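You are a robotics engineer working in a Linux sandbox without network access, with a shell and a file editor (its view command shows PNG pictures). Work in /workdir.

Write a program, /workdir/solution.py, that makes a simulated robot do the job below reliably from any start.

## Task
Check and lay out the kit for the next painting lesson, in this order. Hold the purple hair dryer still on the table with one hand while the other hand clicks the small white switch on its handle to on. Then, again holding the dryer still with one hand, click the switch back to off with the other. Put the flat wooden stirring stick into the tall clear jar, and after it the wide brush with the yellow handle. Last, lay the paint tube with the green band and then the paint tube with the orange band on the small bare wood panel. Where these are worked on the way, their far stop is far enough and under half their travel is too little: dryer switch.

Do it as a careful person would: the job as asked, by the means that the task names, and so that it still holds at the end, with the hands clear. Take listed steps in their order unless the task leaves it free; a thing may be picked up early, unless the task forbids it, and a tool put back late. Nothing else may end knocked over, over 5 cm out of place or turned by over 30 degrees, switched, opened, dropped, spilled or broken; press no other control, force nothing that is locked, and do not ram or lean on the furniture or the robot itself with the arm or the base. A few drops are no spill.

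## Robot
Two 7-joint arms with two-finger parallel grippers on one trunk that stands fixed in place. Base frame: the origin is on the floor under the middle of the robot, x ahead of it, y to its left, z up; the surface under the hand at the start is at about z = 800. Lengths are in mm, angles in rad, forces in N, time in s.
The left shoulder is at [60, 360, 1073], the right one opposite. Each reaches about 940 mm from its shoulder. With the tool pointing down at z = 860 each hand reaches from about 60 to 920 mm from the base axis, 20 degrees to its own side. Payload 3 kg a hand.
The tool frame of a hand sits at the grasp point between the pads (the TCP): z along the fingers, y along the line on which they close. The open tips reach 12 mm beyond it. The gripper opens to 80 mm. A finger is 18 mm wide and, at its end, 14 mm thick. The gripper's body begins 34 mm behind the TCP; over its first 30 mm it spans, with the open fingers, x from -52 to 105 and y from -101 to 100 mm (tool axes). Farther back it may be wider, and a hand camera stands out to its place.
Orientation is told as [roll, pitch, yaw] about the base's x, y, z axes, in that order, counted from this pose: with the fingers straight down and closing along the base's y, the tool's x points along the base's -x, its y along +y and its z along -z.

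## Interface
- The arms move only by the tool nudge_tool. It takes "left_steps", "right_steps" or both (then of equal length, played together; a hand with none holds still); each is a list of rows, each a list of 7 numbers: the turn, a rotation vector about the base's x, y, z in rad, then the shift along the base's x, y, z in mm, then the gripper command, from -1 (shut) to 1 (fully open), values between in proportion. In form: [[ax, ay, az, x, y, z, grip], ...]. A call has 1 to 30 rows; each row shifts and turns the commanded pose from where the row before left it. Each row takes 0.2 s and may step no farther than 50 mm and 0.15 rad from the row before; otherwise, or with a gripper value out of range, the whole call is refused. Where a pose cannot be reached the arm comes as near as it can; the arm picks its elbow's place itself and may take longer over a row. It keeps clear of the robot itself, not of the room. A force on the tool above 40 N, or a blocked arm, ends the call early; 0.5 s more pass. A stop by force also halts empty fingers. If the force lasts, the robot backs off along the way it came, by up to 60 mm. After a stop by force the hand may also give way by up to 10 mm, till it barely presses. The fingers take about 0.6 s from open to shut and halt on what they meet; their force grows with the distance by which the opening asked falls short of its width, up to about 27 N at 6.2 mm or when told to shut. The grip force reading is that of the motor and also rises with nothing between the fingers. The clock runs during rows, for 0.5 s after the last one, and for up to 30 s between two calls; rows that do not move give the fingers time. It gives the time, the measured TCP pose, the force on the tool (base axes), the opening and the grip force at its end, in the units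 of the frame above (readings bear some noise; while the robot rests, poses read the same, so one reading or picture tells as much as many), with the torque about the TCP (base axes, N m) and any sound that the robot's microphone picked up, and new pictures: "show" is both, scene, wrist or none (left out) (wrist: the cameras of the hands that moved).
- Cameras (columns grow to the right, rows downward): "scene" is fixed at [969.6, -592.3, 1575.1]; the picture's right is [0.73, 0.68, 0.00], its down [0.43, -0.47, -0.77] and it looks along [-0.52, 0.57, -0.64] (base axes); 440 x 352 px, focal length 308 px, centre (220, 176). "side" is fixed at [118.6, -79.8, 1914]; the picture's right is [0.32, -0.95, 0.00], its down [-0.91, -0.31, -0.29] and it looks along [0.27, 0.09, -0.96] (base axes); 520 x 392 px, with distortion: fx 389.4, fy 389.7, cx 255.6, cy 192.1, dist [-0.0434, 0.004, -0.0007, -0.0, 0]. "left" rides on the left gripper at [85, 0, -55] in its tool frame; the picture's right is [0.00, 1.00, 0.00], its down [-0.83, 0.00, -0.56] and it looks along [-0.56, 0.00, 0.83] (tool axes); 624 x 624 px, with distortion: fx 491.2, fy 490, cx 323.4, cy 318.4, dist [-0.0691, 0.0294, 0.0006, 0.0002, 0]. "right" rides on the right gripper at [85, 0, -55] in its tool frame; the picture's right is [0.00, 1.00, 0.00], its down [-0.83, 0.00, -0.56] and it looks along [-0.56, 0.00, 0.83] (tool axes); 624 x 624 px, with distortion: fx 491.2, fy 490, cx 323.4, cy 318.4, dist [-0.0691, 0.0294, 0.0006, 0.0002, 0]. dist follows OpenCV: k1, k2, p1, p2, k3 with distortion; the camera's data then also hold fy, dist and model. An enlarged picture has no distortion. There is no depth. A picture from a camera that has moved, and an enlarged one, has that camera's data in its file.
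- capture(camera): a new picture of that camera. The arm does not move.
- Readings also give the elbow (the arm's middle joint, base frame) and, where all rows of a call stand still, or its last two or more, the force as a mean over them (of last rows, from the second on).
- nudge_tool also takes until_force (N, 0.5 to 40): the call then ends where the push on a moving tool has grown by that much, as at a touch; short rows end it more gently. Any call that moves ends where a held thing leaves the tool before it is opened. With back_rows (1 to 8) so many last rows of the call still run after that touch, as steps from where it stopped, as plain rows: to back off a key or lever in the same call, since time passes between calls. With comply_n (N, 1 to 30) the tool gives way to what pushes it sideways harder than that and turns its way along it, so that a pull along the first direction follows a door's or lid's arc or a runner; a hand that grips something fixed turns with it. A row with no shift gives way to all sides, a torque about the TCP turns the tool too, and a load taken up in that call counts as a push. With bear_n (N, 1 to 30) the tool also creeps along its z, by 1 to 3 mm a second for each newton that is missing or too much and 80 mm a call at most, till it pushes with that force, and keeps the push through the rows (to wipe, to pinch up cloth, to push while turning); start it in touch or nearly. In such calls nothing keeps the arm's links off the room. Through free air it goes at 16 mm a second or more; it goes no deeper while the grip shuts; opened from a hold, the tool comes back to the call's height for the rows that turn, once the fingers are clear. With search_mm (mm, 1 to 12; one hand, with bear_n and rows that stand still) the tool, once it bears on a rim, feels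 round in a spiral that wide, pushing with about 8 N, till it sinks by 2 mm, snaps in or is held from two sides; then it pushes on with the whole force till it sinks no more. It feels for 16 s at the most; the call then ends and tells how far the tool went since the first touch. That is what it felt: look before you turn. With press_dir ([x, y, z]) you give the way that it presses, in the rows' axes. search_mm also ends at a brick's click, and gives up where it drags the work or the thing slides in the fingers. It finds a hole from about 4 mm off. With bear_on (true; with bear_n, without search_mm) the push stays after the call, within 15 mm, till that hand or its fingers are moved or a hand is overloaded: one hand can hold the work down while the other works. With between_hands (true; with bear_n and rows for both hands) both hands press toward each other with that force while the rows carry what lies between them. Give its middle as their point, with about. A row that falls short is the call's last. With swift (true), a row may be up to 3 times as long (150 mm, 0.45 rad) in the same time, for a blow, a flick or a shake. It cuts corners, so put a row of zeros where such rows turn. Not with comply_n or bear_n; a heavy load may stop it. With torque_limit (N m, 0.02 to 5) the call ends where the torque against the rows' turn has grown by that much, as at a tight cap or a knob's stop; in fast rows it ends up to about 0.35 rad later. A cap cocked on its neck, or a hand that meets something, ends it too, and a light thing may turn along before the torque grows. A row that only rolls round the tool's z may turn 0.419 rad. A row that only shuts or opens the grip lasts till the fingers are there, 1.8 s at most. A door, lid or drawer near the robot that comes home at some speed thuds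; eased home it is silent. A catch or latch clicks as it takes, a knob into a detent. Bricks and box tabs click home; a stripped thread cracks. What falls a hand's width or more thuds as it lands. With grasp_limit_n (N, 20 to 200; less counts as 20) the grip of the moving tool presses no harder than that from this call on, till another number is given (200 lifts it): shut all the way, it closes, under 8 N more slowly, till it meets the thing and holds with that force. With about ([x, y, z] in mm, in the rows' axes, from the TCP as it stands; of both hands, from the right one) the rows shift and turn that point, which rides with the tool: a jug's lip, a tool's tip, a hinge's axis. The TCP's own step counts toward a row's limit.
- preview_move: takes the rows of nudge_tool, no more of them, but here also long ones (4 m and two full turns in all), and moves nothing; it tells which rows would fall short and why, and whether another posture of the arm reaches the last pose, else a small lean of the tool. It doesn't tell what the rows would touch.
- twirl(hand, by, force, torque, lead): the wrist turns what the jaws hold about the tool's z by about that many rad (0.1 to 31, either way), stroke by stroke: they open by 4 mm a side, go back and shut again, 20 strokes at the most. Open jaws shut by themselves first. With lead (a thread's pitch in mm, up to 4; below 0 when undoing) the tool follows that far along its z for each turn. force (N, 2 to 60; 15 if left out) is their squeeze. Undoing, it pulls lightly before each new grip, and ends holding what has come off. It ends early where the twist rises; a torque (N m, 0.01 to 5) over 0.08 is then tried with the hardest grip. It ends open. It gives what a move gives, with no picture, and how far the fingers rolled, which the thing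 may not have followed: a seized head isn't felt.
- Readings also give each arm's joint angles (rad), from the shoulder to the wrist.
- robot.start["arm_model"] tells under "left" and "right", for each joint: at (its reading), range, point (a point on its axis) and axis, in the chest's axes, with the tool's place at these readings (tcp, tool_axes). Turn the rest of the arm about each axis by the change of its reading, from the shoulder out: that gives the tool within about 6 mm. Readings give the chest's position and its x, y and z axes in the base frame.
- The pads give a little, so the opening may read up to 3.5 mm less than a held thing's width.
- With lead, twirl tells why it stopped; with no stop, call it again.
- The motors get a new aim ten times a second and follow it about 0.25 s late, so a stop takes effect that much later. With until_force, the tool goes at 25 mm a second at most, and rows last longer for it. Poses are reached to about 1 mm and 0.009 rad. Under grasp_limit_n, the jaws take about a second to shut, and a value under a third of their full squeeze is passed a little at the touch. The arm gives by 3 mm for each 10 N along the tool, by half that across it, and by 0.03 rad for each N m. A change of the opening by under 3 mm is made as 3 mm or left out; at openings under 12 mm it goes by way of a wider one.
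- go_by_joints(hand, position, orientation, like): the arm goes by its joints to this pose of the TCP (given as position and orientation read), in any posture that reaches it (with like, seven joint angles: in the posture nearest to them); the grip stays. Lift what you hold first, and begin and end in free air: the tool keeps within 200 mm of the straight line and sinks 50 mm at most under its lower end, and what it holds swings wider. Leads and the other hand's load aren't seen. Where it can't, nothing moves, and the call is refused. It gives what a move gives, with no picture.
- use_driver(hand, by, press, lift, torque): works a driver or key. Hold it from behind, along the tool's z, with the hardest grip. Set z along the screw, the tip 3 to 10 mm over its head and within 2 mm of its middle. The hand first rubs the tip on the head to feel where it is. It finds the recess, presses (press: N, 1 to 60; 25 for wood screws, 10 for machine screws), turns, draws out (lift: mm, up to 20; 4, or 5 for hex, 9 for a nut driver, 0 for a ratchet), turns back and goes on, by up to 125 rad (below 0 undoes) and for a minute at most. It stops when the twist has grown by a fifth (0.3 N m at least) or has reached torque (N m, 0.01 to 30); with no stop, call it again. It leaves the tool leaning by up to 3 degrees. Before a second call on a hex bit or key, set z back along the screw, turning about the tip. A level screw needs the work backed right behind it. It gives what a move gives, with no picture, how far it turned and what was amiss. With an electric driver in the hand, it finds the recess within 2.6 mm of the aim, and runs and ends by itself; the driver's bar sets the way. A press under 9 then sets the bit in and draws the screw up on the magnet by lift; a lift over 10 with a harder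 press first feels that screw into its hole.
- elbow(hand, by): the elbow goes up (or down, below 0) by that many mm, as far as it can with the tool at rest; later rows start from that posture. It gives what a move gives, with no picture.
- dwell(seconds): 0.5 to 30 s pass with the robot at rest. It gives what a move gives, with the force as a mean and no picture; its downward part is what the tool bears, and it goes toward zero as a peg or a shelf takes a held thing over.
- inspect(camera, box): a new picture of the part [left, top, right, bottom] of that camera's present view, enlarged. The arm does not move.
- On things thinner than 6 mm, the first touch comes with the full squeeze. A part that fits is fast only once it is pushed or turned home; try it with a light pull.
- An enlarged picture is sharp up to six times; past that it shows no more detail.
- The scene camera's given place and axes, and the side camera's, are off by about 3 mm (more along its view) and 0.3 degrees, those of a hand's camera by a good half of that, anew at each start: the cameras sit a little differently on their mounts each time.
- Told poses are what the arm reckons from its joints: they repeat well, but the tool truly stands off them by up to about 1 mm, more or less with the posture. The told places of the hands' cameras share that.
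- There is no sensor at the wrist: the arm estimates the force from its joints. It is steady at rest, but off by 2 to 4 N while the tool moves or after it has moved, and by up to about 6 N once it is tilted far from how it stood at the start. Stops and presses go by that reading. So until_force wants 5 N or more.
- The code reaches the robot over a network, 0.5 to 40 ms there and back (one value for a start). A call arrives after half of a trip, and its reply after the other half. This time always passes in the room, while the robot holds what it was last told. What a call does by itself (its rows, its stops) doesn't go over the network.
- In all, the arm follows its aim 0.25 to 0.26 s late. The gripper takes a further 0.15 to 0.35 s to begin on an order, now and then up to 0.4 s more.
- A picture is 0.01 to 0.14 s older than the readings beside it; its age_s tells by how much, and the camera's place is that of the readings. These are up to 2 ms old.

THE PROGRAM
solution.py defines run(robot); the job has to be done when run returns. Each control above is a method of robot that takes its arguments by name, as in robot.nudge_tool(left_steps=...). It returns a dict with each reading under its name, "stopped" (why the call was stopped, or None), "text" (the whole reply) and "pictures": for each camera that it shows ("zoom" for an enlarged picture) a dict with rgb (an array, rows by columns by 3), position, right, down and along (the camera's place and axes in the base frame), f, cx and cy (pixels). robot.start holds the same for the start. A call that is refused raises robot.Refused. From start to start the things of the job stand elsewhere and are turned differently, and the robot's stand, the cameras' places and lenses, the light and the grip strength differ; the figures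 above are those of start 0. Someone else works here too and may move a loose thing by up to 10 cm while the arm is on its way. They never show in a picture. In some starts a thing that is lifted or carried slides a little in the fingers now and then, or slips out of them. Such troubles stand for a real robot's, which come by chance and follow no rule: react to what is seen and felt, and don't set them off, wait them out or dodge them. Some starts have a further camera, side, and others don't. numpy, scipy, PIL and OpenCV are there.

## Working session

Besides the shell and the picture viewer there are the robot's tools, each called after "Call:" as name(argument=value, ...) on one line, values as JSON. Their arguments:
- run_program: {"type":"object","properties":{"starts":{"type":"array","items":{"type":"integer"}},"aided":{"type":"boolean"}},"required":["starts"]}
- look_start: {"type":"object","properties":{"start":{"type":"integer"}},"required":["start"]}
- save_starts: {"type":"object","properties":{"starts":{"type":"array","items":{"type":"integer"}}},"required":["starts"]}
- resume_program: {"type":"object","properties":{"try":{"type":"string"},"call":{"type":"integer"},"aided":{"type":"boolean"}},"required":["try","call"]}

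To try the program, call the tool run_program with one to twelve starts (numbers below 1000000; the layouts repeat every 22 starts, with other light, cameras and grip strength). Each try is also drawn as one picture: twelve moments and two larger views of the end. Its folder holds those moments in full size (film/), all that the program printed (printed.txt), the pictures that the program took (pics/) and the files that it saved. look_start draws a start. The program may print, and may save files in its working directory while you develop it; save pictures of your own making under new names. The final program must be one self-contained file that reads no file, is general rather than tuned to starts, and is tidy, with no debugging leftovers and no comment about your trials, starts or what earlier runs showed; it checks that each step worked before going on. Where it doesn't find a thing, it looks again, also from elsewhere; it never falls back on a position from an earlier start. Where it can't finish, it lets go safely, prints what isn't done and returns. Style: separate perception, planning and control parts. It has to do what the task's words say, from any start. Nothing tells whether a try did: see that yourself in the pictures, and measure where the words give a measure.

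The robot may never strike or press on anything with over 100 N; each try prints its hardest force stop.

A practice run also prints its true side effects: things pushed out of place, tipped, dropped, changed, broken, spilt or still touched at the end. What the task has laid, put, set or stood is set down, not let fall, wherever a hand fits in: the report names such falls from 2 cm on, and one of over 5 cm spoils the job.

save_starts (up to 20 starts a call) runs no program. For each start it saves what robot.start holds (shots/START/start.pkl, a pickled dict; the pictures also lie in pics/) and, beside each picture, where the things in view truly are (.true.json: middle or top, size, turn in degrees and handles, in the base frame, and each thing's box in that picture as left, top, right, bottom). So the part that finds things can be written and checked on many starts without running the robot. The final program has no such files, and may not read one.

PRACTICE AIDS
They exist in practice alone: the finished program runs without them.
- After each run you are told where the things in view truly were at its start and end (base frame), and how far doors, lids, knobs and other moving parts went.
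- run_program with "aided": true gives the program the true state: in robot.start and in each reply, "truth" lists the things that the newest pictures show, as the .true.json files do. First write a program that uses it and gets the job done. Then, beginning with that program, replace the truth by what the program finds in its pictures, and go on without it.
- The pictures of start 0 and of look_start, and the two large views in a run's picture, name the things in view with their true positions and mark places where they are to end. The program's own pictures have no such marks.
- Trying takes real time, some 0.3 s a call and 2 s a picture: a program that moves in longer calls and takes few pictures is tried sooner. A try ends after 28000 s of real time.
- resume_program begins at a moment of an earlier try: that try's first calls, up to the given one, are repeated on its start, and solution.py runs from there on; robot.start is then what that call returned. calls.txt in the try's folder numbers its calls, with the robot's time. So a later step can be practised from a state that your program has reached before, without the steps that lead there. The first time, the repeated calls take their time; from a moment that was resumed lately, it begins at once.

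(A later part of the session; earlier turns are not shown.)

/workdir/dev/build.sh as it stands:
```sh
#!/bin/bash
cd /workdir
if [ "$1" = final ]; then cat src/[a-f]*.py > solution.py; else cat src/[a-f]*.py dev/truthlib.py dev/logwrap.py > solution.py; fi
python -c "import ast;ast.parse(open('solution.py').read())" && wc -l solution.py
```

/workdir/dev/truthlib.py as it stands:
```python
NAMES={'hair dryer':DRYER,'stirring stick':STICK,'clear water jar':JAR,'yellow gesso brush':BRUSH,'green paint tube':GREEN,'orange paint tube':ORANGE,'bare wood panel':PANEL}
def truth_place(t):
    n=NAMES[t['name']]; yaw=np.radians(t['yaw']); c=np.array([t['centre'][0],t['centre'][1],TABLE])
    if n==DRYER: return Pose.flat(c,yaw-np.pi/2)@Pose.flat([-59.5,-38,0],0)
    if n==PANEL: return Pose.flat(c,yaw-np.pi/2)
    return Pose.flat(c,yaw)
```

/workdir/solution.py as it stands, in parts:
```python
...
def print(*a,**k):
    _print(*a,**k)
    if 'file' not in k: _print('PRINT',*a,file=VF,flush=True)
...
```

```bash
cd /workdir && dev/build.sh final && awk 'length>120' solution.py | wc -l && python -c "import solution" && grep -n -i -E "truth|fault|open\(|imwrite|pickle|debug|start [0-9]|trial" solution.py; python -m pyflakes solution.py 2>&1 | head; cp solution.py tmp/solution_final2.py; python - <<'E'
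for m,k in zip([1801,2417,3313,4621,5839,7207,9029,12011,15733,20809,27361,36109],[12,13,14,15,16,17,18,19,20,21,0,6]):
    print(22*m+k,end=', ')
E
```

```text
2096 solution.py
0
462:            chosen = np.random.default_rng(0).permutation(len(rows))[:1800]
467:        def misfit(trial):
468:            errors, trial_parts = [pull * trial], shape(trial)
471:                           for paint, cover in render(each, trial_parts, pixels, softness).items()]
474:        def slopes(trial):
475:            here = misfit(trial)
476:            return np.column_stack([(misfit(trial + 0.05 * row) - here) / 0.05 for row in np.eye(count)])
1115:        best.setdefault(station.option, station)
1245:        rng = np.random.default_rng(0)
1683:        return min(close, key=lambda station: station.cost + gap(station), default=None)
python3.13: No module named pyflakes
39634, 53187, 72900, 101677, 128474, 158571, 198656, 264261, 346146, 457819, 601942, 794404, 
```

Call:
run_program(starts=[39634,53187,72900,101677,128474,158571,198656,264261,346146,457819,601942,794404])

```text
start 39634: the program ran to its end; ended at 265 s after 152 calls; force stops 0; side effects: none; picture: runs/026_start39634/film.png
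truly, at the start (base frame, mm): hair dryer middle [640.0, -194.0, 835.0], turned 90.0 degrees; dryer switch middle [650.0, -232.0, 855.0], slid to 0.0 (shut 0.0, open 13.0); stirring stick middle [484.0, -78.0, 801.0], turned 138.0 degrees; clear water jar middle [569.0, 191.0, 885.0], turned 93.0 degrees; yellow gesso brush middle [378.0, -36.0, 805.0], turned -77.0 degrees; green paint tube middle [457.0, -265.0, 810.0], turned 1.0 degrees; bare wood panel middle [750.0, -50.0, 804.0], turned 90.0 degrees; orange paint tube middle [817.0, -277.0, 810.0], turned -167.0 degrees; hair dryer cord middle [494.0, -414.0, 807.0]; hair dryer plug middle [370.0, -648.0, 930.0], turned 180.0 degrees
truly, at the end (base frame, mm): hair dryer middle [640.0, -193.0, 835.0], turned 90.0 degrees; dryer switch middle [650.0, -231.0, 855.0], slid to 0.0 (shut 0.0, open 13.0); stirring stick middle [586.0, 211.0, 878.0], turned 59.0 degrees; clear water jar middle [569.0, 191.0, 885.0], turned 93.0 degrees; yellow gesso brush middle [559.0, 203.0, 898.0], turned -51.0 degrees; green paint tube middle [750.0, -22.0, 818.0], turned 0.0 degrees; bare wood panel middle [750.0, -50.0, 804.0], turned 90.0 degrees; orange paint tube middle [758.0, -82.0, 819.0], turned -180.0 degrees
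truly, parts that move: dryer switch slides from 0 (shut) to 13 (open) mm: 0 at the start, 0 to 13 on the way, 0 at the end
Done.

start 53187: the program ran to its end; ended at 273 s after 156 calls; force stops 0; side effects: none; picture: runs/026_start53187/film.png
truly, at the start (base frame, mm): hair dryer middle [540.0, -194.0, 835.0], turned 90.0 degrees; dryer switch middle [549.0, -232.0, 855.0], slid to 0.0 (shut 0.0, open 13.0); stirring stick middle [408.0, -85.0, 801.0], turned -61.0 degrees; clear water jar middle [375.0, 230.0, 885.0], turned -152.0 degrees; yellow gesso brush middle [270.0, 20.0, 805.0], turned 90.0 degrees; green paint tube middle [271.0, -158.0, 809.0], turned -63.0 degrees; bare wood panel middle [650.0, -50.0, 804.0], turned 90.0 degrees; orange paint tube middle [762.0, -241.0, 810.0], turned -38.0 degrees
truly, at the end (base frame, mm): hair dryer middle [540.0, -194.0, 835.0], turned 90.0 degrees; dryer switch middle [549.0, -232.0, 855.0], slid to 0.0 (shut 0.0, open 13.0); stirring stick middle [386.0, 256.0, 878.0], turned -113.0 degrees; clear water jar middle [375.0, 230.0, 885.0], turned -152.0 degrees; yellow gesso brush middle [361.0, 234.0, 898.0], turned -20.0 degrees; green paint tube middle [650.0, -20.0, 818.0], turned 1.0 degrees; bare wood panel middle [650.0, -50.0, 804.0], turned 90.0 degrees; orange paint tube middle [651.0, -80.0, 819.0], turned 180.0 degrees
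truly, parts that move: dryer switch slides from 0 (shut) to 13 (open) mm: 0 at the start, 0 to 13 on the way, 0 at the end
Done.

start 72900: the program ran to its end; ended at 276 s after 158 calls; force stops 0; side effects: none; picture: runs/026_start72900/film.png
truly, at the start (base frame, mm): hair dryer middle [456.0, -46.0, 833.0], turned 170.0 degrees; dryer switch middle [495.0, -42.0, 852.0], slid to -0.0 (shut 0.0, open 13.0); stirring stick middle [344.0, -135.0, 801.0], turned -88.0 degrees; clear water jar middle [446.0, 217.0, 885.0], turned 26.0 degrees; yellow gesso brush middle [340.0, 205.0, 805.0], turned -92.0 degrees; green paint tube middle [268.0, -175.0, 809.0], turned 25.0 degrees; bare wood panel middle [748.0, 9.0, 804.0], turned -87.0 degrees; orange paint tube middle [799.0, -144.0, 810.0], turned 139.0 degrees
truly, at the end (base frame, mm): hair dryer middle [455.0, -46.0, 833.0], turned 171.0 degrees; dryer switch middle [495.0, -42.0, 852.0], slid to -0.0 (shut 0.0, open 13.0); stirring stick middle [417.0, 218.0, 878.0], turned 180.0 degrees; clear water jar middle [446.0, 217.0, 885.0], turned 25.0 degrees; yellow gesso brush middle [429.0, 221.0, 901.0], turned 175.0 degrees; green paint tube middle [748.0, 40.0, 818.0], turned -177.0 degrees; bare wood panel middle [748.0, 9.0, 804.0], turned -87.0 degrees; orange paint tube middle [747.0, -21.0, 819.0], turned 3.0 degrees
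truly, parts that move: dryer switch slides from 0 (shut) to 13 (open) mm: -0 at the start, -0 to 13 on the way, -0 at the end
Done.

start 101677: the program ran to its end; ended at 298 s after 170 calls; force stops 0; side effects: none; picture: runs/026_start101677/film.png
truly, at the start (base frame, mm): hair dryer middle [640.0, -144.0, 835.0], turned 90.0 degrees; dryer switch middle [649.0, -182.0, 855.0], slid to 0.0 (shut 0.0, open 13.0); stirring stick middle [424.0, 9.0, 801.0], turned 162.0 degrees; clear water jar middle [519.0, 232.0, 885.0], turned -32.0 degrees; yellow gesso brush middle [400.0, 155.0, 805.0], turned -97.0 degrees; green paint tube middle [466.0, -87.0, 809.0], turned 32.0 degrees; bare wood panel middle [750.0, 0.0, 804.0], turned 90.0 degrees; orange paint tube middle [840.0, -163.0, 810.0], turned 121.0 degrees; hair dryer cord middle [515.0, -366.0, 807.0]
truly, at the end (base frame, mm): hair dryer middle [640.0, -145.0, 835.0], turned 90.0 degrees; dryer switch middle [649.0, -183.0, 855.0], slid to 0.0 (shut 0.0, open 13.0); stirring stick middle [491.0, 233.0, 878.0], turned 5.0 degrees; clear water jar middle [519.0, 232.0, 885.0], turned -32.0 degrees; yellow gesso brush middle [508.0, 230.0, 899.0], turned -175.0 degrees; green paint tube middle [750.0, -30.0, 818.0], turned 0.0 degrees; bare wood panel middle [750.0, 0.0, 804.0], turned 90.0 degrees; orange paint tube middle [760.0, 31.0, 819.0], turned 180.0 degrees
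truly, parts that move: dryer switch slides from 0 (shut) to 13 (open) mm: 0 at the start, 0 to 13 on the way, 0 at the end
Done.

start 128474: the program ran to its end; ended at 270 s after 155 calls; force stops 0; side effects: none; picture: runs/026_start128474/film.png
truly, at the start (base frame, mm): hair dryer middle [590.0, -94.0, 835.0], turned 90.0 degrees; dryer switch middle [599.0, -132.0, 855.0], slid to 0.0 (shut 0.0, open 13.0); stirring stick middle [411.0, 198.0, 801.0], turned 82.0 degrees; clear water jar middle [437.0, 373.0, 885.0], turned 38.0 degrees; yellow gesso brush middle [297.0, 182.0, 805.0], turned -86.0 degrees; green paint tube middle [388.0, -100.0, 809.0], turned -29.0 degrees; bare wood panel middle [700.0, 50.0, 804.0], turned 90.0 degrees; orange paint tube middle [742.0, -167.0, 812.0], turned 97.0 degrees; hair dryer cord middle [455.0, -319.0, 807.0]
truly, at the end (base frame, mm): hair dryer middle [592.0, -93.0, 835.0], turned 91.0 degrees; dryer switch middle [602.0, -131.0, 855.0], slid to 0.0 (shut 0.0, open 13.0); stirring stick middle [411.0, 374.0, 877.0], turned 1.0 degrees; clear water jar middle [437.0, 373.0, 885.0], turned 38.0 degrees; yellow gesso brush middle [431.0, 387.0, 898.0], turned -68.0 degrees; green paint tube middle [700.0, 80.0, 818.0], turned -180.0 degrees; bare wood panel middle [700.0, 50.0, 804.0], turned 90.0 degrees; orange paint tube middle [703.0, 24.0, 819.0], turned 4.0 degrees
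truly, parts that move: dryer switch slides from 0 (shut) to 13 (open) mm: 0 at the start, 0 to 13 on the way, 0 at the end
Done.

start 158571: the program ran to its end; ended at 268 s after 157 calls; force stops 0; side effects: none; picture: runs/026_start158571/film.png
truly, at the start (base frame, mm): hair dryer middle [444.0, -186.0, 835.0], turned -177.0 degrees; dryer switch middle [481.0, -174.0, 855.0], slid to 0.0 (shut 0.0, open 13.0); stirring stick middle [393.0, 13.0, 801.0], turned 160.0 degrees; clear water jar middle [345.0, 239.0, 885.0], turned 153.0 degrees; yellow gesso brush middle [254.0, -19.0, 805.0], turned 108.0 degrees; green paint tube middle [264.0, -229.0, 809.0], turned 36.0 degrees; bare wood panel middle [650.0, -50.0, 804.0], turned 90.0 degrees; orange paint tube middle [838.0, -335.0, 810.0], turned 22.0 degrees; hair dryer cord middle [375.0, -345.0, 807.0]
truly, at the end (base frame, mm): hair dryer middle [443.0, -184.0, 835.0], turned -176.0 degrees; dryer switch middle [480.0, -172.0, 855.0], slid to 0.0 (shut 0.0, open 13.0); stirring stick middle [317.0, 236.0, 878.0], turned -168.0 degrees; clear water jar middle [345.0, 239.0, 885.0], turned 153.0 degrees; yellow gesso brush middle [331.0, 244.0, 898.0], turned -21.0 degrees; green paint tube middle [651.0, -20.0, 818.0], turned -180.0 degrees; bare wood panel middle [650.0, -50.0, 804.0], turned 90.0 degrees; orange paint tube middle [652.0, -81.0, 819.0], turned 0.0 degrees
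truly, parts that move: dryer switch slides from 0 (shut) to 13 (open) mm: 0 at the start, 0 to 13 on the way, 0 at the end
Done.

start 198656: the program ran to its end; ended at 269 s after 151 calls; force stops 0; side effects: none; picture: runs/026_start198656/film.png
truly, at the start (base frame, mm): hair dryer middle [546.0, -58.0, 834.0], turned 173.0 degrees; dryer switch middle [584.0, -53.0, 854.0], slid to -0.0 (shut 0.0, open 13.0); stirring stick middle [537.0, 306.0, 801.0], turned -174.0 degrees; clear water jar middle [547.0, 131.0, 885.0], turned 62.0 degrees; yellow gesso brush middle [390.0, 274.0, 805.0], turned -55.0 degrees; green paint tube middle [365.0, -15.0, 809.0], turned -110.0 degrees; bare wood panel middle [785.0, 4.0, 804.0], turned 92.0 degrees; orange paint tube middle [851.0, -175.0, 810.0], turned -36.0 degrees
truly, at the end (base frame, mm): hair dryer middle [545.0, -57.0, 834.0], turned 174.0 degrees; dryer switch middle [584.0, -51.0, 854.0], slid to 0.0 (shut 0.0, open 13.0); stirring stick middle [527.0, 148.0, 878.0], turned -46.0 degrees; clear water jar middle [547.0, 131.0, 885.0], turned 62.0 degrees; yellow gesso brush middle [537.0, 140.0, 898.0], turned -46.0 degrees; green paint tube middle [784.0, -25.0, 818.0], turned 3.0 degrees; bare wood panel middle [785.0, 4.0, 804.0], turned 92.0 degrees; orange paint tube middle [787.0, 36.0, 819.0], turned 2.0 degrees
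truly, parts that move: dryer switch slides from 0 (shut) to 13 (open) mm: -0 at the start, -0 to 13 on the way, 0 at the end
Done.

start 264261: the program ran to its end; ended at 264 s after 153 calls; force stops 0; side effects: none; picture: runs/026_start264261/film.png
truly, at the start (base frame, mm): hair dryer middle [640.0, -144.0, 835.0], turned 90.0 degrees; dryer switch middle [649.0, -182.0, 855.0], slid to 0.0 (shut 0.0, open 13.0); stirring stick middle [501.0, -7.0, 801.0], turned 119.0 degrees; clear water jar middle [542.0, 320.0, 885.0], turned -74.0 degrees; yellow gesso brush middle [431.0, 236.0, 805.0], turned 91.0 degrees; green paint tube middle [428.0, -153.0, 809.0], turned 129.0 degrees; bare wood panel middle [750.0, 0.0, 804.0], turned 90.0 degrees; orange paint tube middle [832.0, -143.0, 810.0], turned -11.0 degrees; hair dryer cord middle [515.0, -366.0, 807.0]
truly, at the end (base frame, mm): hair dryer middle [641.0, -145.0, 835.0], turned 90.0 degrees; dryer switch middle [649.0, -183.0, 855.0], slid to 0.0 (shut 0.0, open 13.0); stirring stick middle [562.0, 336.0, 877.0], turned 41.0 degrees; clear water jar middle [542.0, 320.0, 885.0], turned -73.0 degrees; yellow gesso brush middle [551.0, 311.0, 897.0], turned 134.0 degrees; green paint tube middle [750.0, -30.0, 818.0], turned -180.0 degrees; bare wood panel middle [750.0, 0.0, 804.0], turned 90.0 degrees; orange paint tube middle [753.0, 31.0, 819.0], turned 0.0 degrees
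truly, parts that move: dryer switch slides from 0 (shut) to 13 (open) mm: 0 at the start, 0 to 13 on the way, 0 at the end
Done.

start 346146: the program ran to its end; ended at 271 s after 155 calls; force stops 0; side effects: none; picture: runs/026_start346146/film.png
truly, at the start (base frame, mm): hair dryer middle [438.0, -196.0, 834.0], turned -90.0 degrees; stirring stick middle [423.0, -6.0, 801.0], turned -164.0 degrees; clear water jar middle [269.0, 275.0, 885.0], turned -108.0 degrees; yellow gesso brush middle [253.0, 73.0, 805.0], turned 94.0 degrees; green paint tube middle [256.0, -168.0, 809.0], turned -78.0 degrees; bare wood panel middle [650.0, -50.0, 804.0], turned 90.0 degrees; orange paint tube middle [699.0, -254.0, 810.0], turned -112.0 degrees
truly, at the end (base frame, mm): hair dryer middle [435.0, -196.0, 832.0], turned -90.0 degrees; dryer switch middle [424.0, -158.0, 850.0], slid to -0.0 (shut 0.0, open 13.0); stirring stick middle [290.0, 294.0, 878.0], turned -143.0 degrees; clear water jar middle [269.0, 275.0, 885.0], turned -108.0 degrees; yellow gesso brush middle [260.0, 287.0, 898.0], turned -46.0 degrees; green paint tube middle [643.0, -80.0, 818.0], turned 0.0 degrees; bare wood panel middle [650.0, -50.0, 804.0], turned 90.0 degrees; orange paint tube middle [650.0, -19.0, 819.0], turned -179.0 degrees
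truly, parts that move: dryer switch slides from 0 (shut) to 13 (open) mm: -0 at the start, -0 to 13 on the way, -0 at the end
Done.

start 457819: the program ran to its end; ended at 279 s after 153 calls; force stops 0; side effects: none; picture: runs/026_start457819/film.png
truly, at the start (base frame, mm): hair dryer middle [640.0, -94.0, 835.0], turned 90.0 degrees; dryer switch middle [649.0, -132.0, 855.0], slid to 0.0 (shut 0.0, open 13.0); stirring stick middle [497.0, 59.0, 801.0], turned -31.0 degrees; clear water jar middle [454.0, 427.0, 885.0], turned -14.0 degrees; yellow gesso brush middle [352.0, 85.0, 805.0], turned 86.0 degrees; green paint tube middle [454.0, -131.0, 809.0], turned -83.0 degrees; bare wood panel middle [750.0, 50.0, 804.0], turned 90.0 degrees; orange paint tube middle [728.0, -275.0, 810.0], turned -9.0 degrees; hair dryer cord middle [515.0, -317.0, 807.0]; hair dryer plug middle [370.0, -548.0, 930.0], turned -180.0 degrees
truly, at the end (base frame, mm): hair dryer middle [641.0, -93.0, 835.0], turned 91.0 degrees; dryer switch middle [651.0, -131.0, 855.0], slid to 0.0 (shut 0.0, open 13.0); stirring stick middle [450.0, 452.0, 877.0], turned -81.0 degrees; clear water jar middle [454.0, 427.0, 885.0], turned -14.0 degrees; yellow gesso brush middle [439.0, 427.0, 898.0], turned 0.0 degrees; green paint tube middle [757.0, 19.0, 818.0], turned 179.0 degrees; bare wood panel middle [750.0, 50.0, 804.0], turned 90.0 degrees; orange paint tube middle [752.0, 78.0, 819.0], turned 0.0 degrees
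truly, parts that move: dryer switch slides from 0 (shut) to 13 (open) mm: 0 at the start, 0 to 13 on the way, 0 at the end
Done.

start 601942: the program ran to its end; ended at 276 s after 155 calls; force stops 0; side effects: none; picture: runs/026_start601942/film.png
truly, at the start (base frame, mm): hair dryer middle [590.0, -194.0, 835.0], turned 90.0 degrees; dryer switch middle [599.0, -232.0, 855.0], slid to 0.0 (shut 0.0, open 13.0); stirring stick middle [490.0, 97.0, 801.0], turned 146.0 degrees; clear water jar middle [434.0, 282.0, 885.0], turned 23.0 degrees; yellow gesso brush middle [369.0, -176.0, 805.0], turned 10.0 degrees; green paint tube middle [324.0, -249.0, 809.0], turned 7.0 degrees; bare wood panel middle [700.0, -50.0, 804.0], turned 90.0 degrees; orange paint tube middle [777.0, -177.0, 810.0], turned -159.0 degrees; hair dryer cord middle [465.0, -416.0, 807.0]
truly, at the end (base frame, mm): hair dryer middle [590.0, -193.0, 835.0], turned 90.0 degrees; dryer switch middle [599.0, -231.0, 855.0], slid to 0.0 (shut 0.0, open 13.0); stirring stick middle [406.0, 285.0, 878.0], turned -5.0 degrees; clear water jar middle [434.0, 282.0, 885.0], turned 23.0 degrees; yellow gesso brush middle [418.0, 283.0, 898.0], turned -2.0 degrees; green paint tube middle [710.0, -80.0, 818.0], turned -180.0 degrees; bare wood panel middle [700.0, -50.0, 804.0], turned 90.0 degrees; orange paint tube middle [695.0, -20.0, 819.0], turned 0.0 degrees
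truly, parts that move: dryer switch slides from 0 (shut) to 13 (open) mm: 0 at the start, 0 to 13 on the way, 0 at the end
Done.

start 794404: the program ran to its end; ended at 274 s after 152 calls; force stops 0; side effects: none; picture: runs/026_start794404/film.png
truly, at the start (base frame, mm): hair dryer middle [540.0, -194.0, 835.0], turned 90.0 degrees; dryer switch middle [549.0, -232.0, 855.0], slid to 0.0 (shut 0.0, open 13.0); stirring stick middle [410.0, 49.0, 801.0], turned -9.0 degrees; clear water jar middle [298.0, 188.0, 885.0], turned -96.0 degrees; yellow gesso brush middle [270.0, 20.0, 805.0], turned 90.0 degrees; green paint tube middle [448.0, -40.0, 809.0], turned 178.0 degrees; bare wood panel middle [777.0, -89.0, 804.0], turned -112.0 degrees; orange paint tube middle [722.0, -285.0, 813.0], turned 39.0 degrees
truly, at the end (base frame, mm): hair dryer middle [541.0, -194.0, 835.0], turned 90.0 degrees; dryer switch middle [550.0, -232.0, 855.0], slid to 0.0 (shut 0.0, open 13.0); stirring stick middle [270.0, 199.0, 878.0], turned 157.0 degrees; clear water jar middle [298.0, 188.0, 885.0], turned -96.0 degrees; yellow gesso brush middle [279.0, 196.0, 900.0], turned -23.0 degrees; green paint tube middle [766.0, -116.0, 818.0], turned -21.0 degrees; bare wood panel middle [777.0, -89.0, 804.0], turned -112.0 degrees; orange paint tube middle [789.0, -65.0, 819.0], turned 161.0 degrees
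truly, parts that move: dryer switch slides from 0 (shut) to 13 (open) mm: 0 at the start, 0 to 13 on the way, 0 at the end
Done.
```

```bash
cd /workdir && ls runs/026_start346146 && for d in runs/026_*; do echo "$d: $(cat $d/printed.txt | tr '\n' '|')"; done; python - <<'E'
import numpy as np
# start: jar, stick, brush, panel(x,y,turn), green, orange
R={39634:((569,191),(586,211),(559,203),(750,-50,90),(750,-22),(758,-82)),
53187:((375,230),(386,256),(361,234),(650,-50,90),(650,-20),(651,-80)),
72900:((446,217),(417,218),(429,221),(748,9,-87),(748,40),(747,-21)),
101677:((519,232),(491,233),(508,230),(750,0,90),(750,-30),(760,31)),
128474:((437,373),(411,374),(431,387),(700,50,90),(700,80),(703,24)),
158571:((345,239),(317,236),(331,244),(650,-50,90),(651,-20),(652,-81)),
198656:((547,131),(527,148),(537,140),(785,4,92),(784,-25),(787,36)),
264261:((542,320),(562,336),(551,311),(750,0,90),(750,-30),(753,31)),
346146:((269,275),(290,294),(260,287),(650,-50,90),(643,-80),(650,-19)),
457819:((454,427),(450,452),(439,427),(750,50,90),(757,19),(752,78)),
601942:((434,282),(406,285),(418,283),(700,-50,90),(710,-80),(695,-20)),
794404:((298,188),(270,199),(279,196),(777,-89,-112),(766,-116),(789,-65))}
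for s,(j,st,b,p,g,o) in R.items():
    a=np.radians(p[2]-90); M=np.array([[np.cos(a),np.sin(a)],[-np.sin(a),np.cos(a)]])
    m=[(np.array([76,63.5])-np.abs(M@(np.array(t)-p[:2]))).min() for t in (g,o)]
    print(s,'stick/brush from jar axis %.0f %.0f (inside 43)'%(np.hypot(*np.subtract(st,j)),np.hypot(*np.subtract(b,j))),'tube middles inside panel edge by %.0f %.0f'%tuple(m))
E
cmp solution.py tmp/solution_final2.py && echo same
```

```text
calls.txt
film
film.png
pics
printed.txt
solution.py
runs/026_start101677: Done.|
runs/026_start128474: Done.|
runs/026_start158571: Done.|
runs/026_start198656: Done.|
runs/026_start264261: Done.|
runs/026_start346146: Done.|
runs/026_start39634: Done.|
runs/026_start457819: Done.|
runs/026_start53187: Done.|
runs/026_start601942: Done.|
runs/026_start72900: Done.|
runs/026_start794404: Done.|
39634 stick/brush from jar axis 26 16 (inside 43) tube middles inside panel edge by 36 32
53187 stick/brush from jar axis 28 15 (inside 43) tube middles inside panel edge by 34 34
72900 stick/brush from jar axis 29 17 (inside 43) tube middles inside panel edge by 33 34
101677 stick/brush from jar axis 28 11 (inside 43) tube middles inside panel edge by 34 32
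128474 stick/brush from jar axis 26 15 (inside 43) tube middles inside panel edge by 34 38
158571 stick/brush from jar axis 28 15 (inside 43) tube middles inside panel edge by 34 32
198656 stick/brush from jar axis 26 13 (inside 43) tube middles inside panel edge by 35 32
264261 stick/brush from jar axis 26 13 (inside 43) tube middles inside panel edge by 34 32
346146 stick/brush from jar axis 28 15 (inside 43) tube middles inside panel edge by 34 32
457819 stick/brush from jar axis 25 15 (inside 43) tube middles inside panel edge by 32 36
601942 stick/brush from jar axis 28 16 (inside 43) tube middles inside panel edge by 34 34
794404 stick/brush from jar axis 30 21 (inside 43) tube middles inside panel edge by 34 37
same
```

View /workdir/runs/026_start346146/film.png

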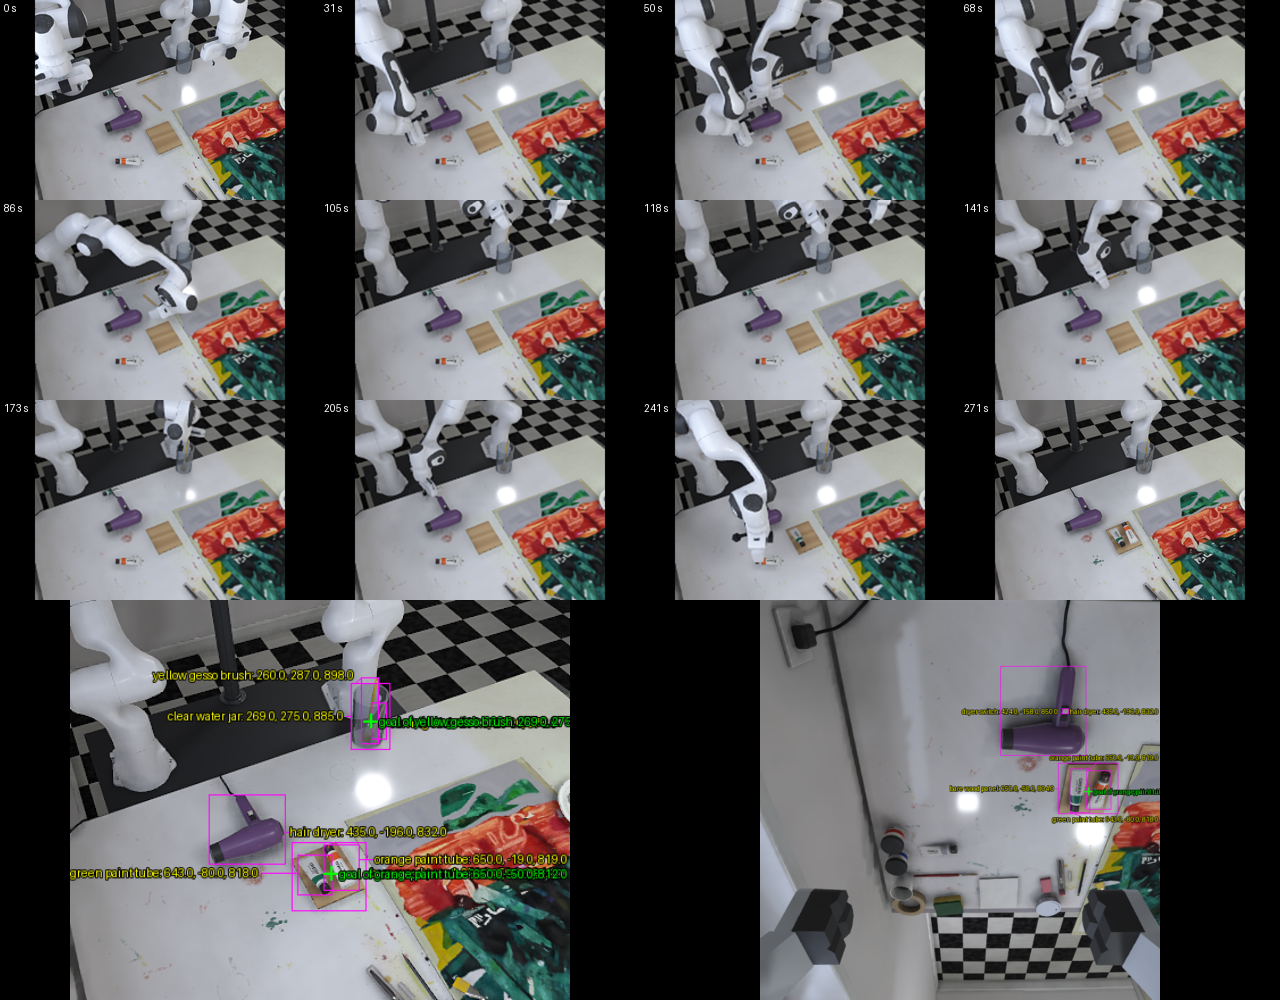

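View /workdir/runs/026_start794404/film.png

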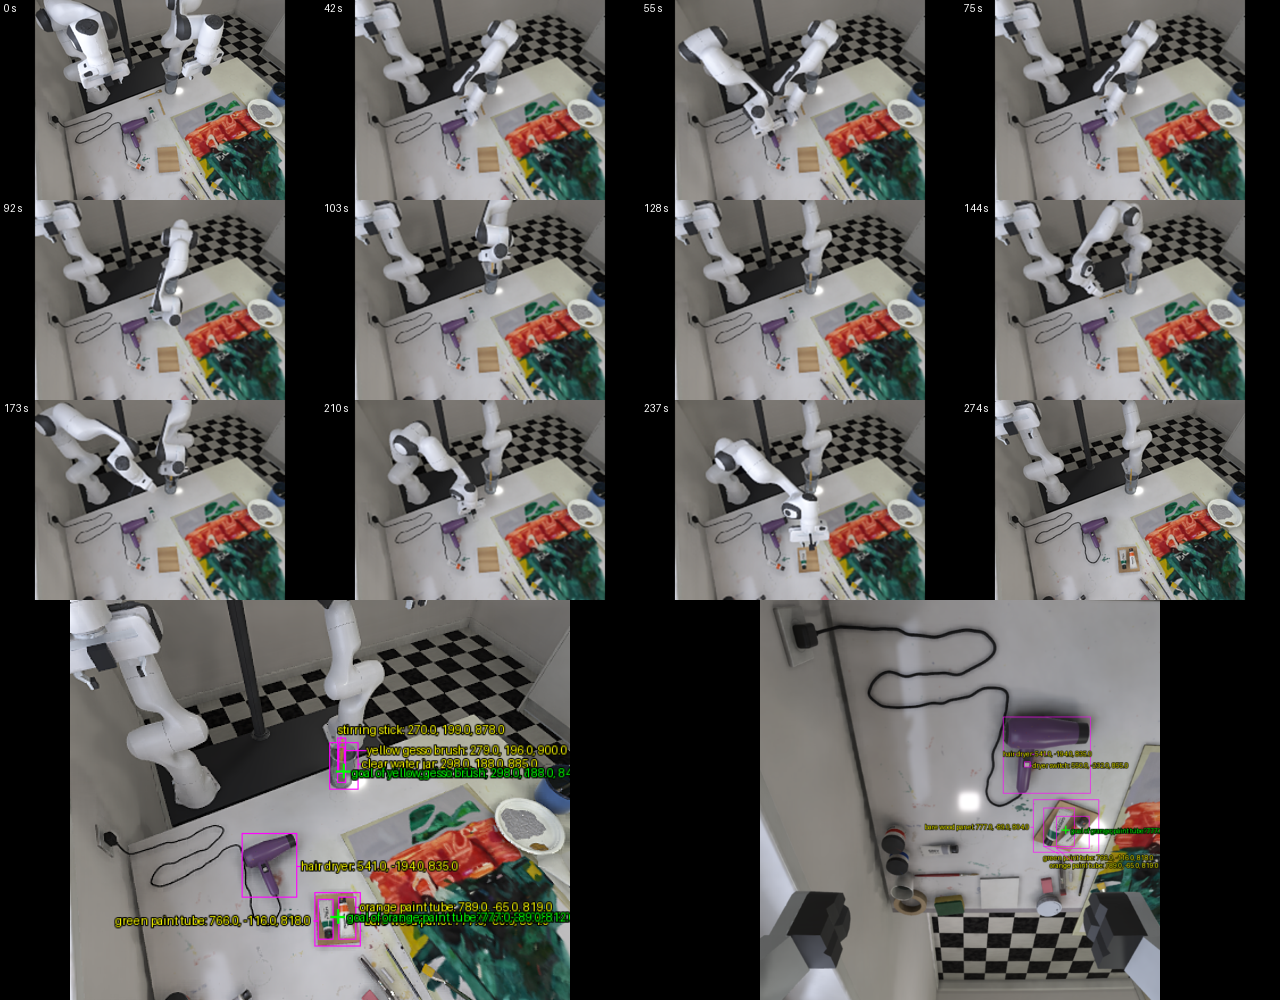

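Call:
run_program(starts=[47543,68884,93921,121180,149297,183993,238686,312409,423456,570449,715002,951243])

```text
start 47543: the program ran to its end; ended at 290 s after 162 calls; force stops 0; side effects: none; picture: runs/027_start47543/film.png
truly, at the start (base frame, mm): hair dryer middle [540.0, -144.0, 835.0], turned 90.0 degrees; dryer switch middle [549.0, -182.0, 855.0], slid to 0.0 (shut 0.0, open 13.0); stirring stick middle [334.0, 75.0, 801.0], turned -81.0 degrees; clear water jar middle [378.0, 251.0, 885.0], turned 18.0 degrees; yellow gesso brush middle [251.0, 124.0, 805.0], turned -90.0 degrees; green paint tube middle [291.0, -160.0, 809.0], turned -24.0 degrees; bare wood panel middle [650.0, 0.0, 804.0], turned 90.0 degrees; orange paint tube middle [767.0, -171.0, 810.0], turned 140.0 degrees
truly, at the end (base frame, mm): hair dryer middle [540.0, -144.0, 835.0], turned 90.0 degrees; dryer switch middle [550.0, -182.0, 855.0], slid to 0.0 (shut 0.0, open 13.0); stirring stick middle [354.0, 241.0, 877.0], turned -148.0 degrees; clear water jar middle [378.0, 251.0, 885.0], turned 18.0 degrees; yellow gesso brush middle [365.0, 252.0, 900.0], turned 178.0 degrees; green paint tube middle [651.0, -29.0, 818.0], turned 180.0 degrees; bare wood panel middle [650.0, 0.0, 804.0], turned 90.0 degrees; orange paint tube middle [651.0, 30.0, 819.0], turned -1.0 degrees
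truly, parts that move: dryer switch slides from 0 (shut) to 13 (open) mm: 0 at the start, 0 to 13 on the way, 0 at the end
Done.

start 68884: the program ran to its end; ended at 345 s after 198 calls; force stops 0; side effects: none; picture: runs/027_start68884/film.png
truly, at the start (base frame, mm): hair dryer middle [590.0, -94.0, 835.0], turned 90.0 degrees; dryer switch middle [599.0, -132.0, 855.0], slid to 0.0 (shut 0.0, open 13.0); stirring stick middle [462.0, 64.0, 801.0], turned 139.0 degrees; clear water jar middle [411.0, 221.0, 885.0], turned -176.0 degrees; yellow gesso brush middle [341.0, 337.0, 805.0], turned 157.0 degrees; green paint tube middle [409.0, -116.0, 809.0], turned -83.0 degrees; bare wood panel middle [700.0, 50.0, 804.0], turned 90.0 degrees; orange paint tube middle [771.0, -241.0, 810.0], turned 135.0 degrees
truly, at the end (base frame, mm): hair dryer middle [590.0, -94.0, 835.0], turned 90.0 degrees; dryer switch middle [599.0, -132.0, 855.0], slid to 0.0 (shut 0.0, open 13.0); stirring stick middle [423.0, 224.0, 873.0], turned 168.0 degrees; clear water jar middle [411.0, 221.0, 885.0], turned -176.0 degrees; yellow gesso brush middle [419.0, 229.0, 897.0], turned -135.0 degrees; green paint tube middle [699.0, 22.0, 818.0], turned 0.0 degrees; bare wood panel middle [700.0, 50.0, 804.0], turned 90.0 degrees; orange paint tube middle [704.0, 81.0, 819.0], turned -179.0 degrees
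truly, parts that move: dryer switch slides from 0 (shut) to 13 (open) mm: 0 at the start, 0 to 13 on the way, 0 at the end
Done.

start 93921: the program ran to its end; ended at 272 s after 155 calls; force stops 0; side effects: none; picture: runs/027_start93921/film.png
truly, at the start (base frame, mm): hair dryer middle [640.0, -144.0, 835.0], turned 90.0 degrees; dryer switch middle [649.0, -182.0, 855.0], slid to 0.0 (shut 0.0, open 13.0); stirring stick middle [363.0, 167.0, 801.0], turned -59.0 degrees; clear water jar middle [522.0, 282.0, 885.0], turned -107.0 degrees; yellow gesso brush middle [487.0, -85.0, 805.0], turned -92.0 degrees; green paint tube middle [373.0, 2.0, 809.0], turned 56.0 degrees; bare wood panel middle [858.0, 13.0, 804.0], turned 83.0 degrees; orange paint tube middle [813.0, -254.0, 810.0], turned -137.0 degrees; hair dryer cord middle [514.0, -365.0, 807.0]
truly, at the end (base frame, mm): hair dryer middle [640.0, -144.0, 835.0], turned 90.0 degrees; dryer switch middle [649.0, -182.0, 855.0], slid to 0.0 (shut 0.0, open 13.0); stirring stick middle [494.0, 273.0, 878.0], turned -153.0 degrees; clear water jar middle [522.0, 282.0, 885.0], turned -107.0 degrees; yellow gesso brush middle [516.0, 296.0, 898.0], turned -68.0 degrees; green paint tube middle [865.0, 43.0, 818.0], turned 172.0 degrees; bare wood panel middle [858.0, 13.0, 804.0], turned 83.0 degrees; orange paint tube middle [851.0, -14.0, 819.0], turned 174.0 degrees
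truly, parts that move: dryer switch slides from 0 (shut) to 13 (open) mm: 0 at the start, 0 to 13 on the way, 0 at the end
Done.

start 121180: the program ran to its end; ended at 270 s after 154 calls; force stops 0; side effects: none; picture: runs/027_start121180/film.png
truly, at the start (base frame, mm): hair dryer middle [540.0, -194.0, 835.0], turned 90.0 degrees; dryer switch middle [549.0, -232.0, 855.0], slid to 0.0 (shut 0.0, open 13.0); stirring stick middle [382.0, -8.0, 801.0], turned -31.0 degrees; clear water jar middle [331.0, 247.0, 885.0], turned 146.0 degrees; yellow gesso brush middle [270.0, 20.0, 805.0], turned 90.0 degrees; green paint tube middle [275.0, -133.0, 809.0], turned -180.0 degrees; bare wood panel middle [780.0, -140.0, 804.0], turned -72.0 degrees; orange paint tube middle [827.0, -323.0, 810.0], turned -2.0 degrees; hair dryer cord middle [415.0, -416.0, 807.0]
truly, at the end (base frame, mm): hair dryer middle [542.0, -193.0, 835.0], turned 91.0 degrees; dryer switch middle [552.0, -231.0, 855.0], slid to 0.0 (shut 0.0, open 13.0); stirring stick middle [304.0, 246.0, 878.0], turned 2.0 degrees; clear water jar middle [331.0, 247.0, 885.0], turned 146.0 degrees; yellow gesso brush middle [319.0, 255.0, 898.0], turned -27.0 degrees; green paint tube middle [771.0, -113.0, 818.0], turned -166.0 degrees; bare wood panel middle [780.0, -140.0, 804.0], turned -72.0 degrees; orange paint tube middle [780.0, -174.0, 819.0], turned 18.0 degrees
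truly, parts that move: dryer switch slides from 0 (shut) to 13 (open) mm: 0 at the start, 0 to 13 on the way, 0 at the end
Done.

start 149297: the program ran to its end; ended at 277 s after 157 calls; force stops 0; side effects: none; picture: runs/027_start149297/film.png
truly, at the start (base frame, mm): hair dryer middle [540.0, -194.0, 835.0], turned 90.0 degrees; dryer switch middle [549.0, -232.0, 855.0], slid to 0.0 (shut 0.0, open 13.0); stirring stick middle [478.0, -48.0, 801.0], turned -170.0 degrees; clear water jar middle [352.0, 53.0, 885.0], turned 100.0 degrees; yellow gesso brush middle [296.0, 236.0, 805.0], turned -8.0 degrees; green paint tube middle [369.0, -117.0, 809.0], turned -2.0 degrees; bare wood panel middle [650.0, -50.0, 804.0], turned 90.0 degrees; orange paint tube middle [862.0, -279.0, 810.0], turned 55.0 degrees
truly, at the end (base frame, mm): hair dryer middle [540.0, -194.0, 835.0], turned 90.0 degrees; dryer switch middle [549.0, -232.0, 855.0], slid to 0.0 (shut 0.0, open 13.0); stirring stick middle [331.0, 33.0, 878.0], turned 42.0 degrees; clear water jar middle [352.0, 53.0, 885.0], turned 100.0 degrees; yellow gesso brush middle [343.0, 63.0, 898.0], turned 136.0 degrees; green paint tube middle [650.0, -79.0, 818.0], turned 0.0 degrees; bare wood panel middle [650.0, -50.0, 804.0], turned 90.0 degrees; orange paint tube middle [649.0, -20.0, 819.0], turned 179.0 degrees
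truly, parts that move: dryer switch slides from 0 (shut) to 13 (open) mm: 0 at the start, 0 to 13 on the way, 0 at the end
Done.

start 183993: the program ran to its end; ended at 274 s after 158 calls; force stops 0; side effects: none; picture: runs/027_start183993/film.png
truly, at the start (base frame, mm): hair dryer middle [590.0, -144.0, 835.0], turned 90.0 degrees; dryer switch middle [599.0, -182.0, 855.0], slid to 0.0 (shut 0.0, open 13.0); stirring stick middle [381.0, 3.0, 801.0], turned 140.0 degrees; clear water jar middle [425.0, 207.0, 885.0], turned 156.0 degrees; yellow gesso brush middle [311.0, 230.0, 805.0], turned 79.0 degrees; green paint tube middle [396.0, -161.0, 809.0], turned 175.0 degrees; bare wood panel middle [700.0, 0.0, 804.0], turned 90.0 degrees; orange paint tube middle [780.0, -313.0, 810.0], turned -56.0 degrees; hair dryer cord middle [465.0, -366.0, 807.0]
truly, at the end (base frame, mm): hair dryer middle [591.0, -144.0, 835.0], turned 90.0 degrees; dryer switch middle [600.0, -182.0, 855.0], slid to 0.0 (shut 0.0, open 13.0); stirring stick middle [398.0, 218.0, 878.0], turned 157.0 degrees; clear water jar middle [425.0, 207.0, 885.0], turned 156.0 degrees; yellow gesso brush middle [412.0, 216.0, 898.0], turned -23.0 degrees; green paint tube middle [704.0, -29.0, 818.0], turned 180.0 degrees; bare wood panel middle [700.0, 0.0, 804.0], turned 90.0 degrees; orange paint tube middle [700.0, 31.0, 819.0], turned 1.0 degrees
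truly, parts that move: dryer switch slides from 0 (shut) to 13 (open) mm: 0 at the start, 0 to 13 on the way, 0 at the end
Done.

start 238686: the program ran to its end; ended at 264 s after 155 calls; force stops 0; side effects: none; picture: runs/027_start238686/film.png
truly, at the start (base frame, mm): hair dryer middle [590.0, -194.0, 835.0], turned 90.0 degrees; dryer switch middle [599.0, -232.0, 855.0], slid to 0.0 (shut 0.0, open 13.0); stirring stick middle [456.0, -92.0, 801.0], turned -73.0 degrees; clear water jar middle [517.0, 292.0, 885.0], turned -93.0 degrees; yellow gesso brush middle [380.0, -22.0, 805.0], turned 76.0 degrees; green paint tube middle [366.0, -223.0, 809.0], turned 101.0 degrees; bare wood panel middle [700.0, -50.0, 804.0], turned 90.0 degrees; orange paint tube middle [869.0, -106.0, 810.0], turned -26.0 degrees
truly, at the end (base frame, mm): hair dryer middle [590.0, -194.0, 835.0], turned 90.0 degrees; dryer switch middle [599.0, -232.0, 855.0], slid to 0.0 (shut 0.0, open 13.0); stirring stick middle [526.0, 318.0, 878.0], turned -114.0 degrees; clear water jar middle [517.0, 292.0, 885.0], turned -93.0 degrees; yellow gesso brush middle [503.0, 292.0, 898.0], turned -2.0 degrees; green paint tube middle [700.0, -19.0, 818.0], turned -1.0 degrees; bare wood panel middle [700.0, -50.0, 804.0], turned 90.0 degrees; orange paint tube middle [702.0, -76.0, 819.0], turned 0.0 degrees
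truly, parts that move: dryer switch slides from 0 (shut) to 13 (open) mm: 0 at the start, 0 to 13 on the way, 0 at the end
Done.

start 312409: the program ran to its end; ended at 277 s after 158 calls; force stops 0; side effects: none; picture: runs/027_start312409/film.png
truly, at the start (base frame, mm): hair dryer middle [540.0, -194.0, 835.0], turned 90.0 degrees; dryer switch middle [549.0, -232.0, 855.0], slid to 0.0 (shut 0.0, open 13.0); stirring stick middle [468.0, -82.0, 801.0], turned -141.0 degrees; clear water jar middle [307.0, 288.0, 885.0], turned -125.0 degrees; yellow gesso brush middle [308.0, -12.0, 805.0], turned 92.0 degrees; green paint tube middle [262.0, -223.0, 809.0], turned -66.0 degrees; bare wood panel middle [734.0, -44.0, 804.0], turned 89.0 degrees; orange paint tube middle [876.0, -297.0, 810.0], turned 100.0 degrees
truly, at the end (base frame, mm): hair dryer middle [540.0, -194.0, 835.0], turned 90.0 degrees; dryer switch middle [549.0, -232.0, 855.0], slid to -0.0 (shut 0.0, open 13.0); stirring stick middle [319.0, 315.0, 878.0], turned -110.0 degrees; clear water jar middle [307.0, 288.0, 885.0], turned -125.0 degrees; yellow gesso brush middle [288.0, 296.0, 900.0], turned -21.0 degrees; green paint tube middle [736.0, -13.0, 818.0], turned 180.0 degrees; bare wood panel middle [734.0, -44.0, 804.0], turned 89.0 degrees; orange paint tube middle [735.0, -75.0, 819.0], turned -1.0 degrees
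truly, parts that move: dryer switch slides from 0 (shut) to 13 (open) mm: 0 at the start, 0 to 13 on the way, -0 at the end
Done.

start 423456: the program ran to its end; ended at 269 s after 156 calls; force stops 0; side effects: none; picture: runs/027_start423456/film.png
truly, at the start (base frame, mm): hair dryer middle [590.0, -194.0, 835.0], turned 90.0 degrees; dryer switch middle [599.0, -232.0, 855.0], slid to 0.0 (shut 0.0, open 13.0); stirring stick middle [490.0, 97.0, 801.0], turned 146.0 degrees; clear water jar middle [434.0, 282.0, 885.0], turned 23.0 degrees; yellow gesso brush middle [369.0, -176.0, 805.0], turned 10.0 degrees; green paint tube middle [324.0, -250.0, 809.0], turned 7.0 degrees; bare wood panel middle [700.0, -50.0, 804.0], turned 90.0 degrees; orange paint tube middle [777.0, -177.0, 810.0], turned -159.0 degrees; hair dryer cord middle [465.0, -416.0, 807.0]
truly, at the end (base frame, mm): hair dryer middle [590.0, -193.0, 835.0], turned 90.0 degrees; dryer switch middle [600.0, -231.0, 855.0], slid to 0.0 (shut 0.0, open 13.0); stirring stick middle [410.0, 282.0, 877.0], turned 1.0 degrees; clear water jar middle [434.0, 282.0, 885.0], turned 23.0 degrees; yellow gesso brush middle [419.0, 281.0, 898.0], turned -2.0 degrees; green paint tube middle [700.0, -20.0, 818.0], turned 1.0 degrees; bare wood panel middle [700.0, -50.0, 804.0], turned 90.0 degrees; orange paint tube middle [698.0, -80.0, 819.0], turned 180.0 degrees
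truly, parts that move: dryer switch slides from 0 (shut) to 13 (open) mm: 0 at the start, 0 to 13 on the way, 0 at the end
Done.

start 570449: the program ran to its end; ended at 283 s after 160 calls; force stops 0; side effects: none; picture: runs/027_start570449/film.png
truly, at the start (base frame, mm): hair dryer middle [590.0, -144.0, 835.0], turned 90.0 degrees; dryer switch middle [599.0, -182.0, 855.0], slid to 0.0 (shut 0.0, open 13.0); stirring stick middle [328.0, 14.0, 801.0], turned 101.0 degrees; clear water jar middle [375.0, 286.0, 885.0], turned -98.0 degrees; yellow gesso brush middle [414.0, 148.0, 805.0], turned 2.0 degrees; green paint tube middle [348.0, -167.0, 809.0], turned -45.0 degrees; bare wood panel middle [700.0, 0.0, 804.0], turned 90.0 degrees; orange paint tube middle [767.0, -237.0, 811.0], turned -98.0 degrees
truly, at the end (base frame, mm): hair dryer middle [590.0, -144.0, 835.0], turned 90.0 degrees; dryer switch middle [599.0, -182.0, 855.0], slid to 0.0 (shut 0.0, open 13.0); stirring stick middle [348.0, 295.0, 878.0], turned -29.0 degrees; clear water jar middle [375.0, 286.0, 885.0], turned -98.0 degrees; yellow gesso brush middle [356.0, 287.0, 900.0], turned -179.0 degrees; green paint tube middle [700.0, -30.0, 818.0], turned -179.0 degrees; bare wood panel middle [700.0, 0.0, 804.0], turned 90.0 degrees; orange paint tube middle [702.0, 28.0, 819.0], turned -3.0 degrees
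truly, parts that move: dryer switch slides from 0 (shut) to 13 (open) mm: 0 at the start, 0 to 13 on the way, 0 at the end
Done.

start 715002: the program ran to its end; ended at 350 s after 200 calls; force stops 0; side effects: none; picture: runs/027_start715002/film.png
truly, at the start (base frame, mm): hair dryer middle [590.0, -94.0, 835.0], turned 90.0 degrees; dryer switch middle [599.0, -132.0, 855.0], slid to 0.0 (shut 0.0, open 13.0); stirring stick middle [462.0, 64.0, 801.0], turned 139.0 degrees; clear water jar middle [411.0, 221.0, 885.0], turned -176.0 degrees; yellow gesso brush middle [341.0, 337.0, 805.0], turned 157.0 degrees; green paint tube middle [409.0, -116.0, 809.0], turned -83.0 degrees; bare wood panel middle [700.0, 50.0, 804.0], turned 90.0 degrees; orange paint tube middle [771.0, -241.0, 810.0], turned 135.0 degrees; hair dryer cord middle [451.0, -317.0, 807.0]; hair dryer plug middle [320.0, -548.0, 930.0], turned -180.0 degrees
truly, at the end (base frame, mm): hair dryer middle [590.0, -94.0, 835.0], turned 90.0 degrees; dryer switch middle [599.0, -132.0, 855.0], slid to 0.0 (shut 0.0, open 13.0); stirring stick middle [424.0, 217.0, 874.0], turned 149.0 degrees; clear water jar middle [411.0, 221.0, 885.0], turned -176.0 degrees; yellow gesso brush middle [419.0, 227.0, 896.0], turned -140.0 degrees; green paint tube middle [699.0, 22.0, 818.0], turned 0.0 degrees; bare wood panel middle [700.0, 50.0, 804.0], turned 90.0 degrees; orange paint tube middle [698.0, 81.0, 819.0], turned 179.0 degrees
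truly, parts that move: dryer switch slides from 0 (shut) to 13 (open) mm: 0 at the start, 0 to 13 on the way, 0 at the end
Done.

start 951243: the program ran to its end; ended at 282 s after 161 calls; force stops 0; side effects: none; picture: runs/027_start951243/film.png
truly, at the start (base frame, mm): hair dryer middle [590.0, -144.0, 835.0], turned 90.0 degrees; dryer switch middle [599.0, -182.0, 855.0], slid to 0.0 (shut 0.0, open 13.0); stirring stick middle [381.0, 3.0, 801.0], turned 140.0 degrees; clear water jar middle [425.0, 207.0, 885.0], turned 156.0 degrees; yellow gesso brush middle [311.0, 230.0, 805.0], turned 79.0 degrees; green paint tube middle [396.0, -161.0, 809.0], turned 175.0 degrees; bare wood panel middle [700.0, 0.0, 804.0], turned 90.0 degrees; orange paint tube middle [780.0, -313.0, 810.0], turned -56.0 degrees
truly, at the end (base frame, mm): hair dryer middle [590.0, -144.0, 835.0], turned 90.0 degrees; dryer switch middle [599.0, -182.0, 855.0], slid to 0.0 (shut 0.0, open 13.0); stirring stick middle [434.0, 231.0, 877.0], turned 58.0 degrees; clear water jar middle [425.0, 207.0, 885.0], turned 156.0 degrees; yellow gesso brush middle [411.0, 213.0, 898.0], turned -20.0 degrees; green paint tube middle [705.0, -31.0, 818.0], turned 180.0 degrees; bare wood panel middle [700.0, 0.0, 804.0], turned 90.0 degrees; orange paint tube middle [699.0, 28.0, 819.0], turned 0.0 degrees
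truly, parts that move: dryer switch slides from 0 (shut) to 13 (open) mm: 0 at the start, 0 to 13 on the way, 0 at the end
Done.
```

```bash
python -c "print([s%22 for s in [47543, 68884, 93921, 121180, 149297, 183993, 238686, 312409, 423456, 570449, 715002, 951243]])"
```

```text
[1, 2, 3, 4, 5, 7, 8, 9, 0, 11, 2, 7]
```

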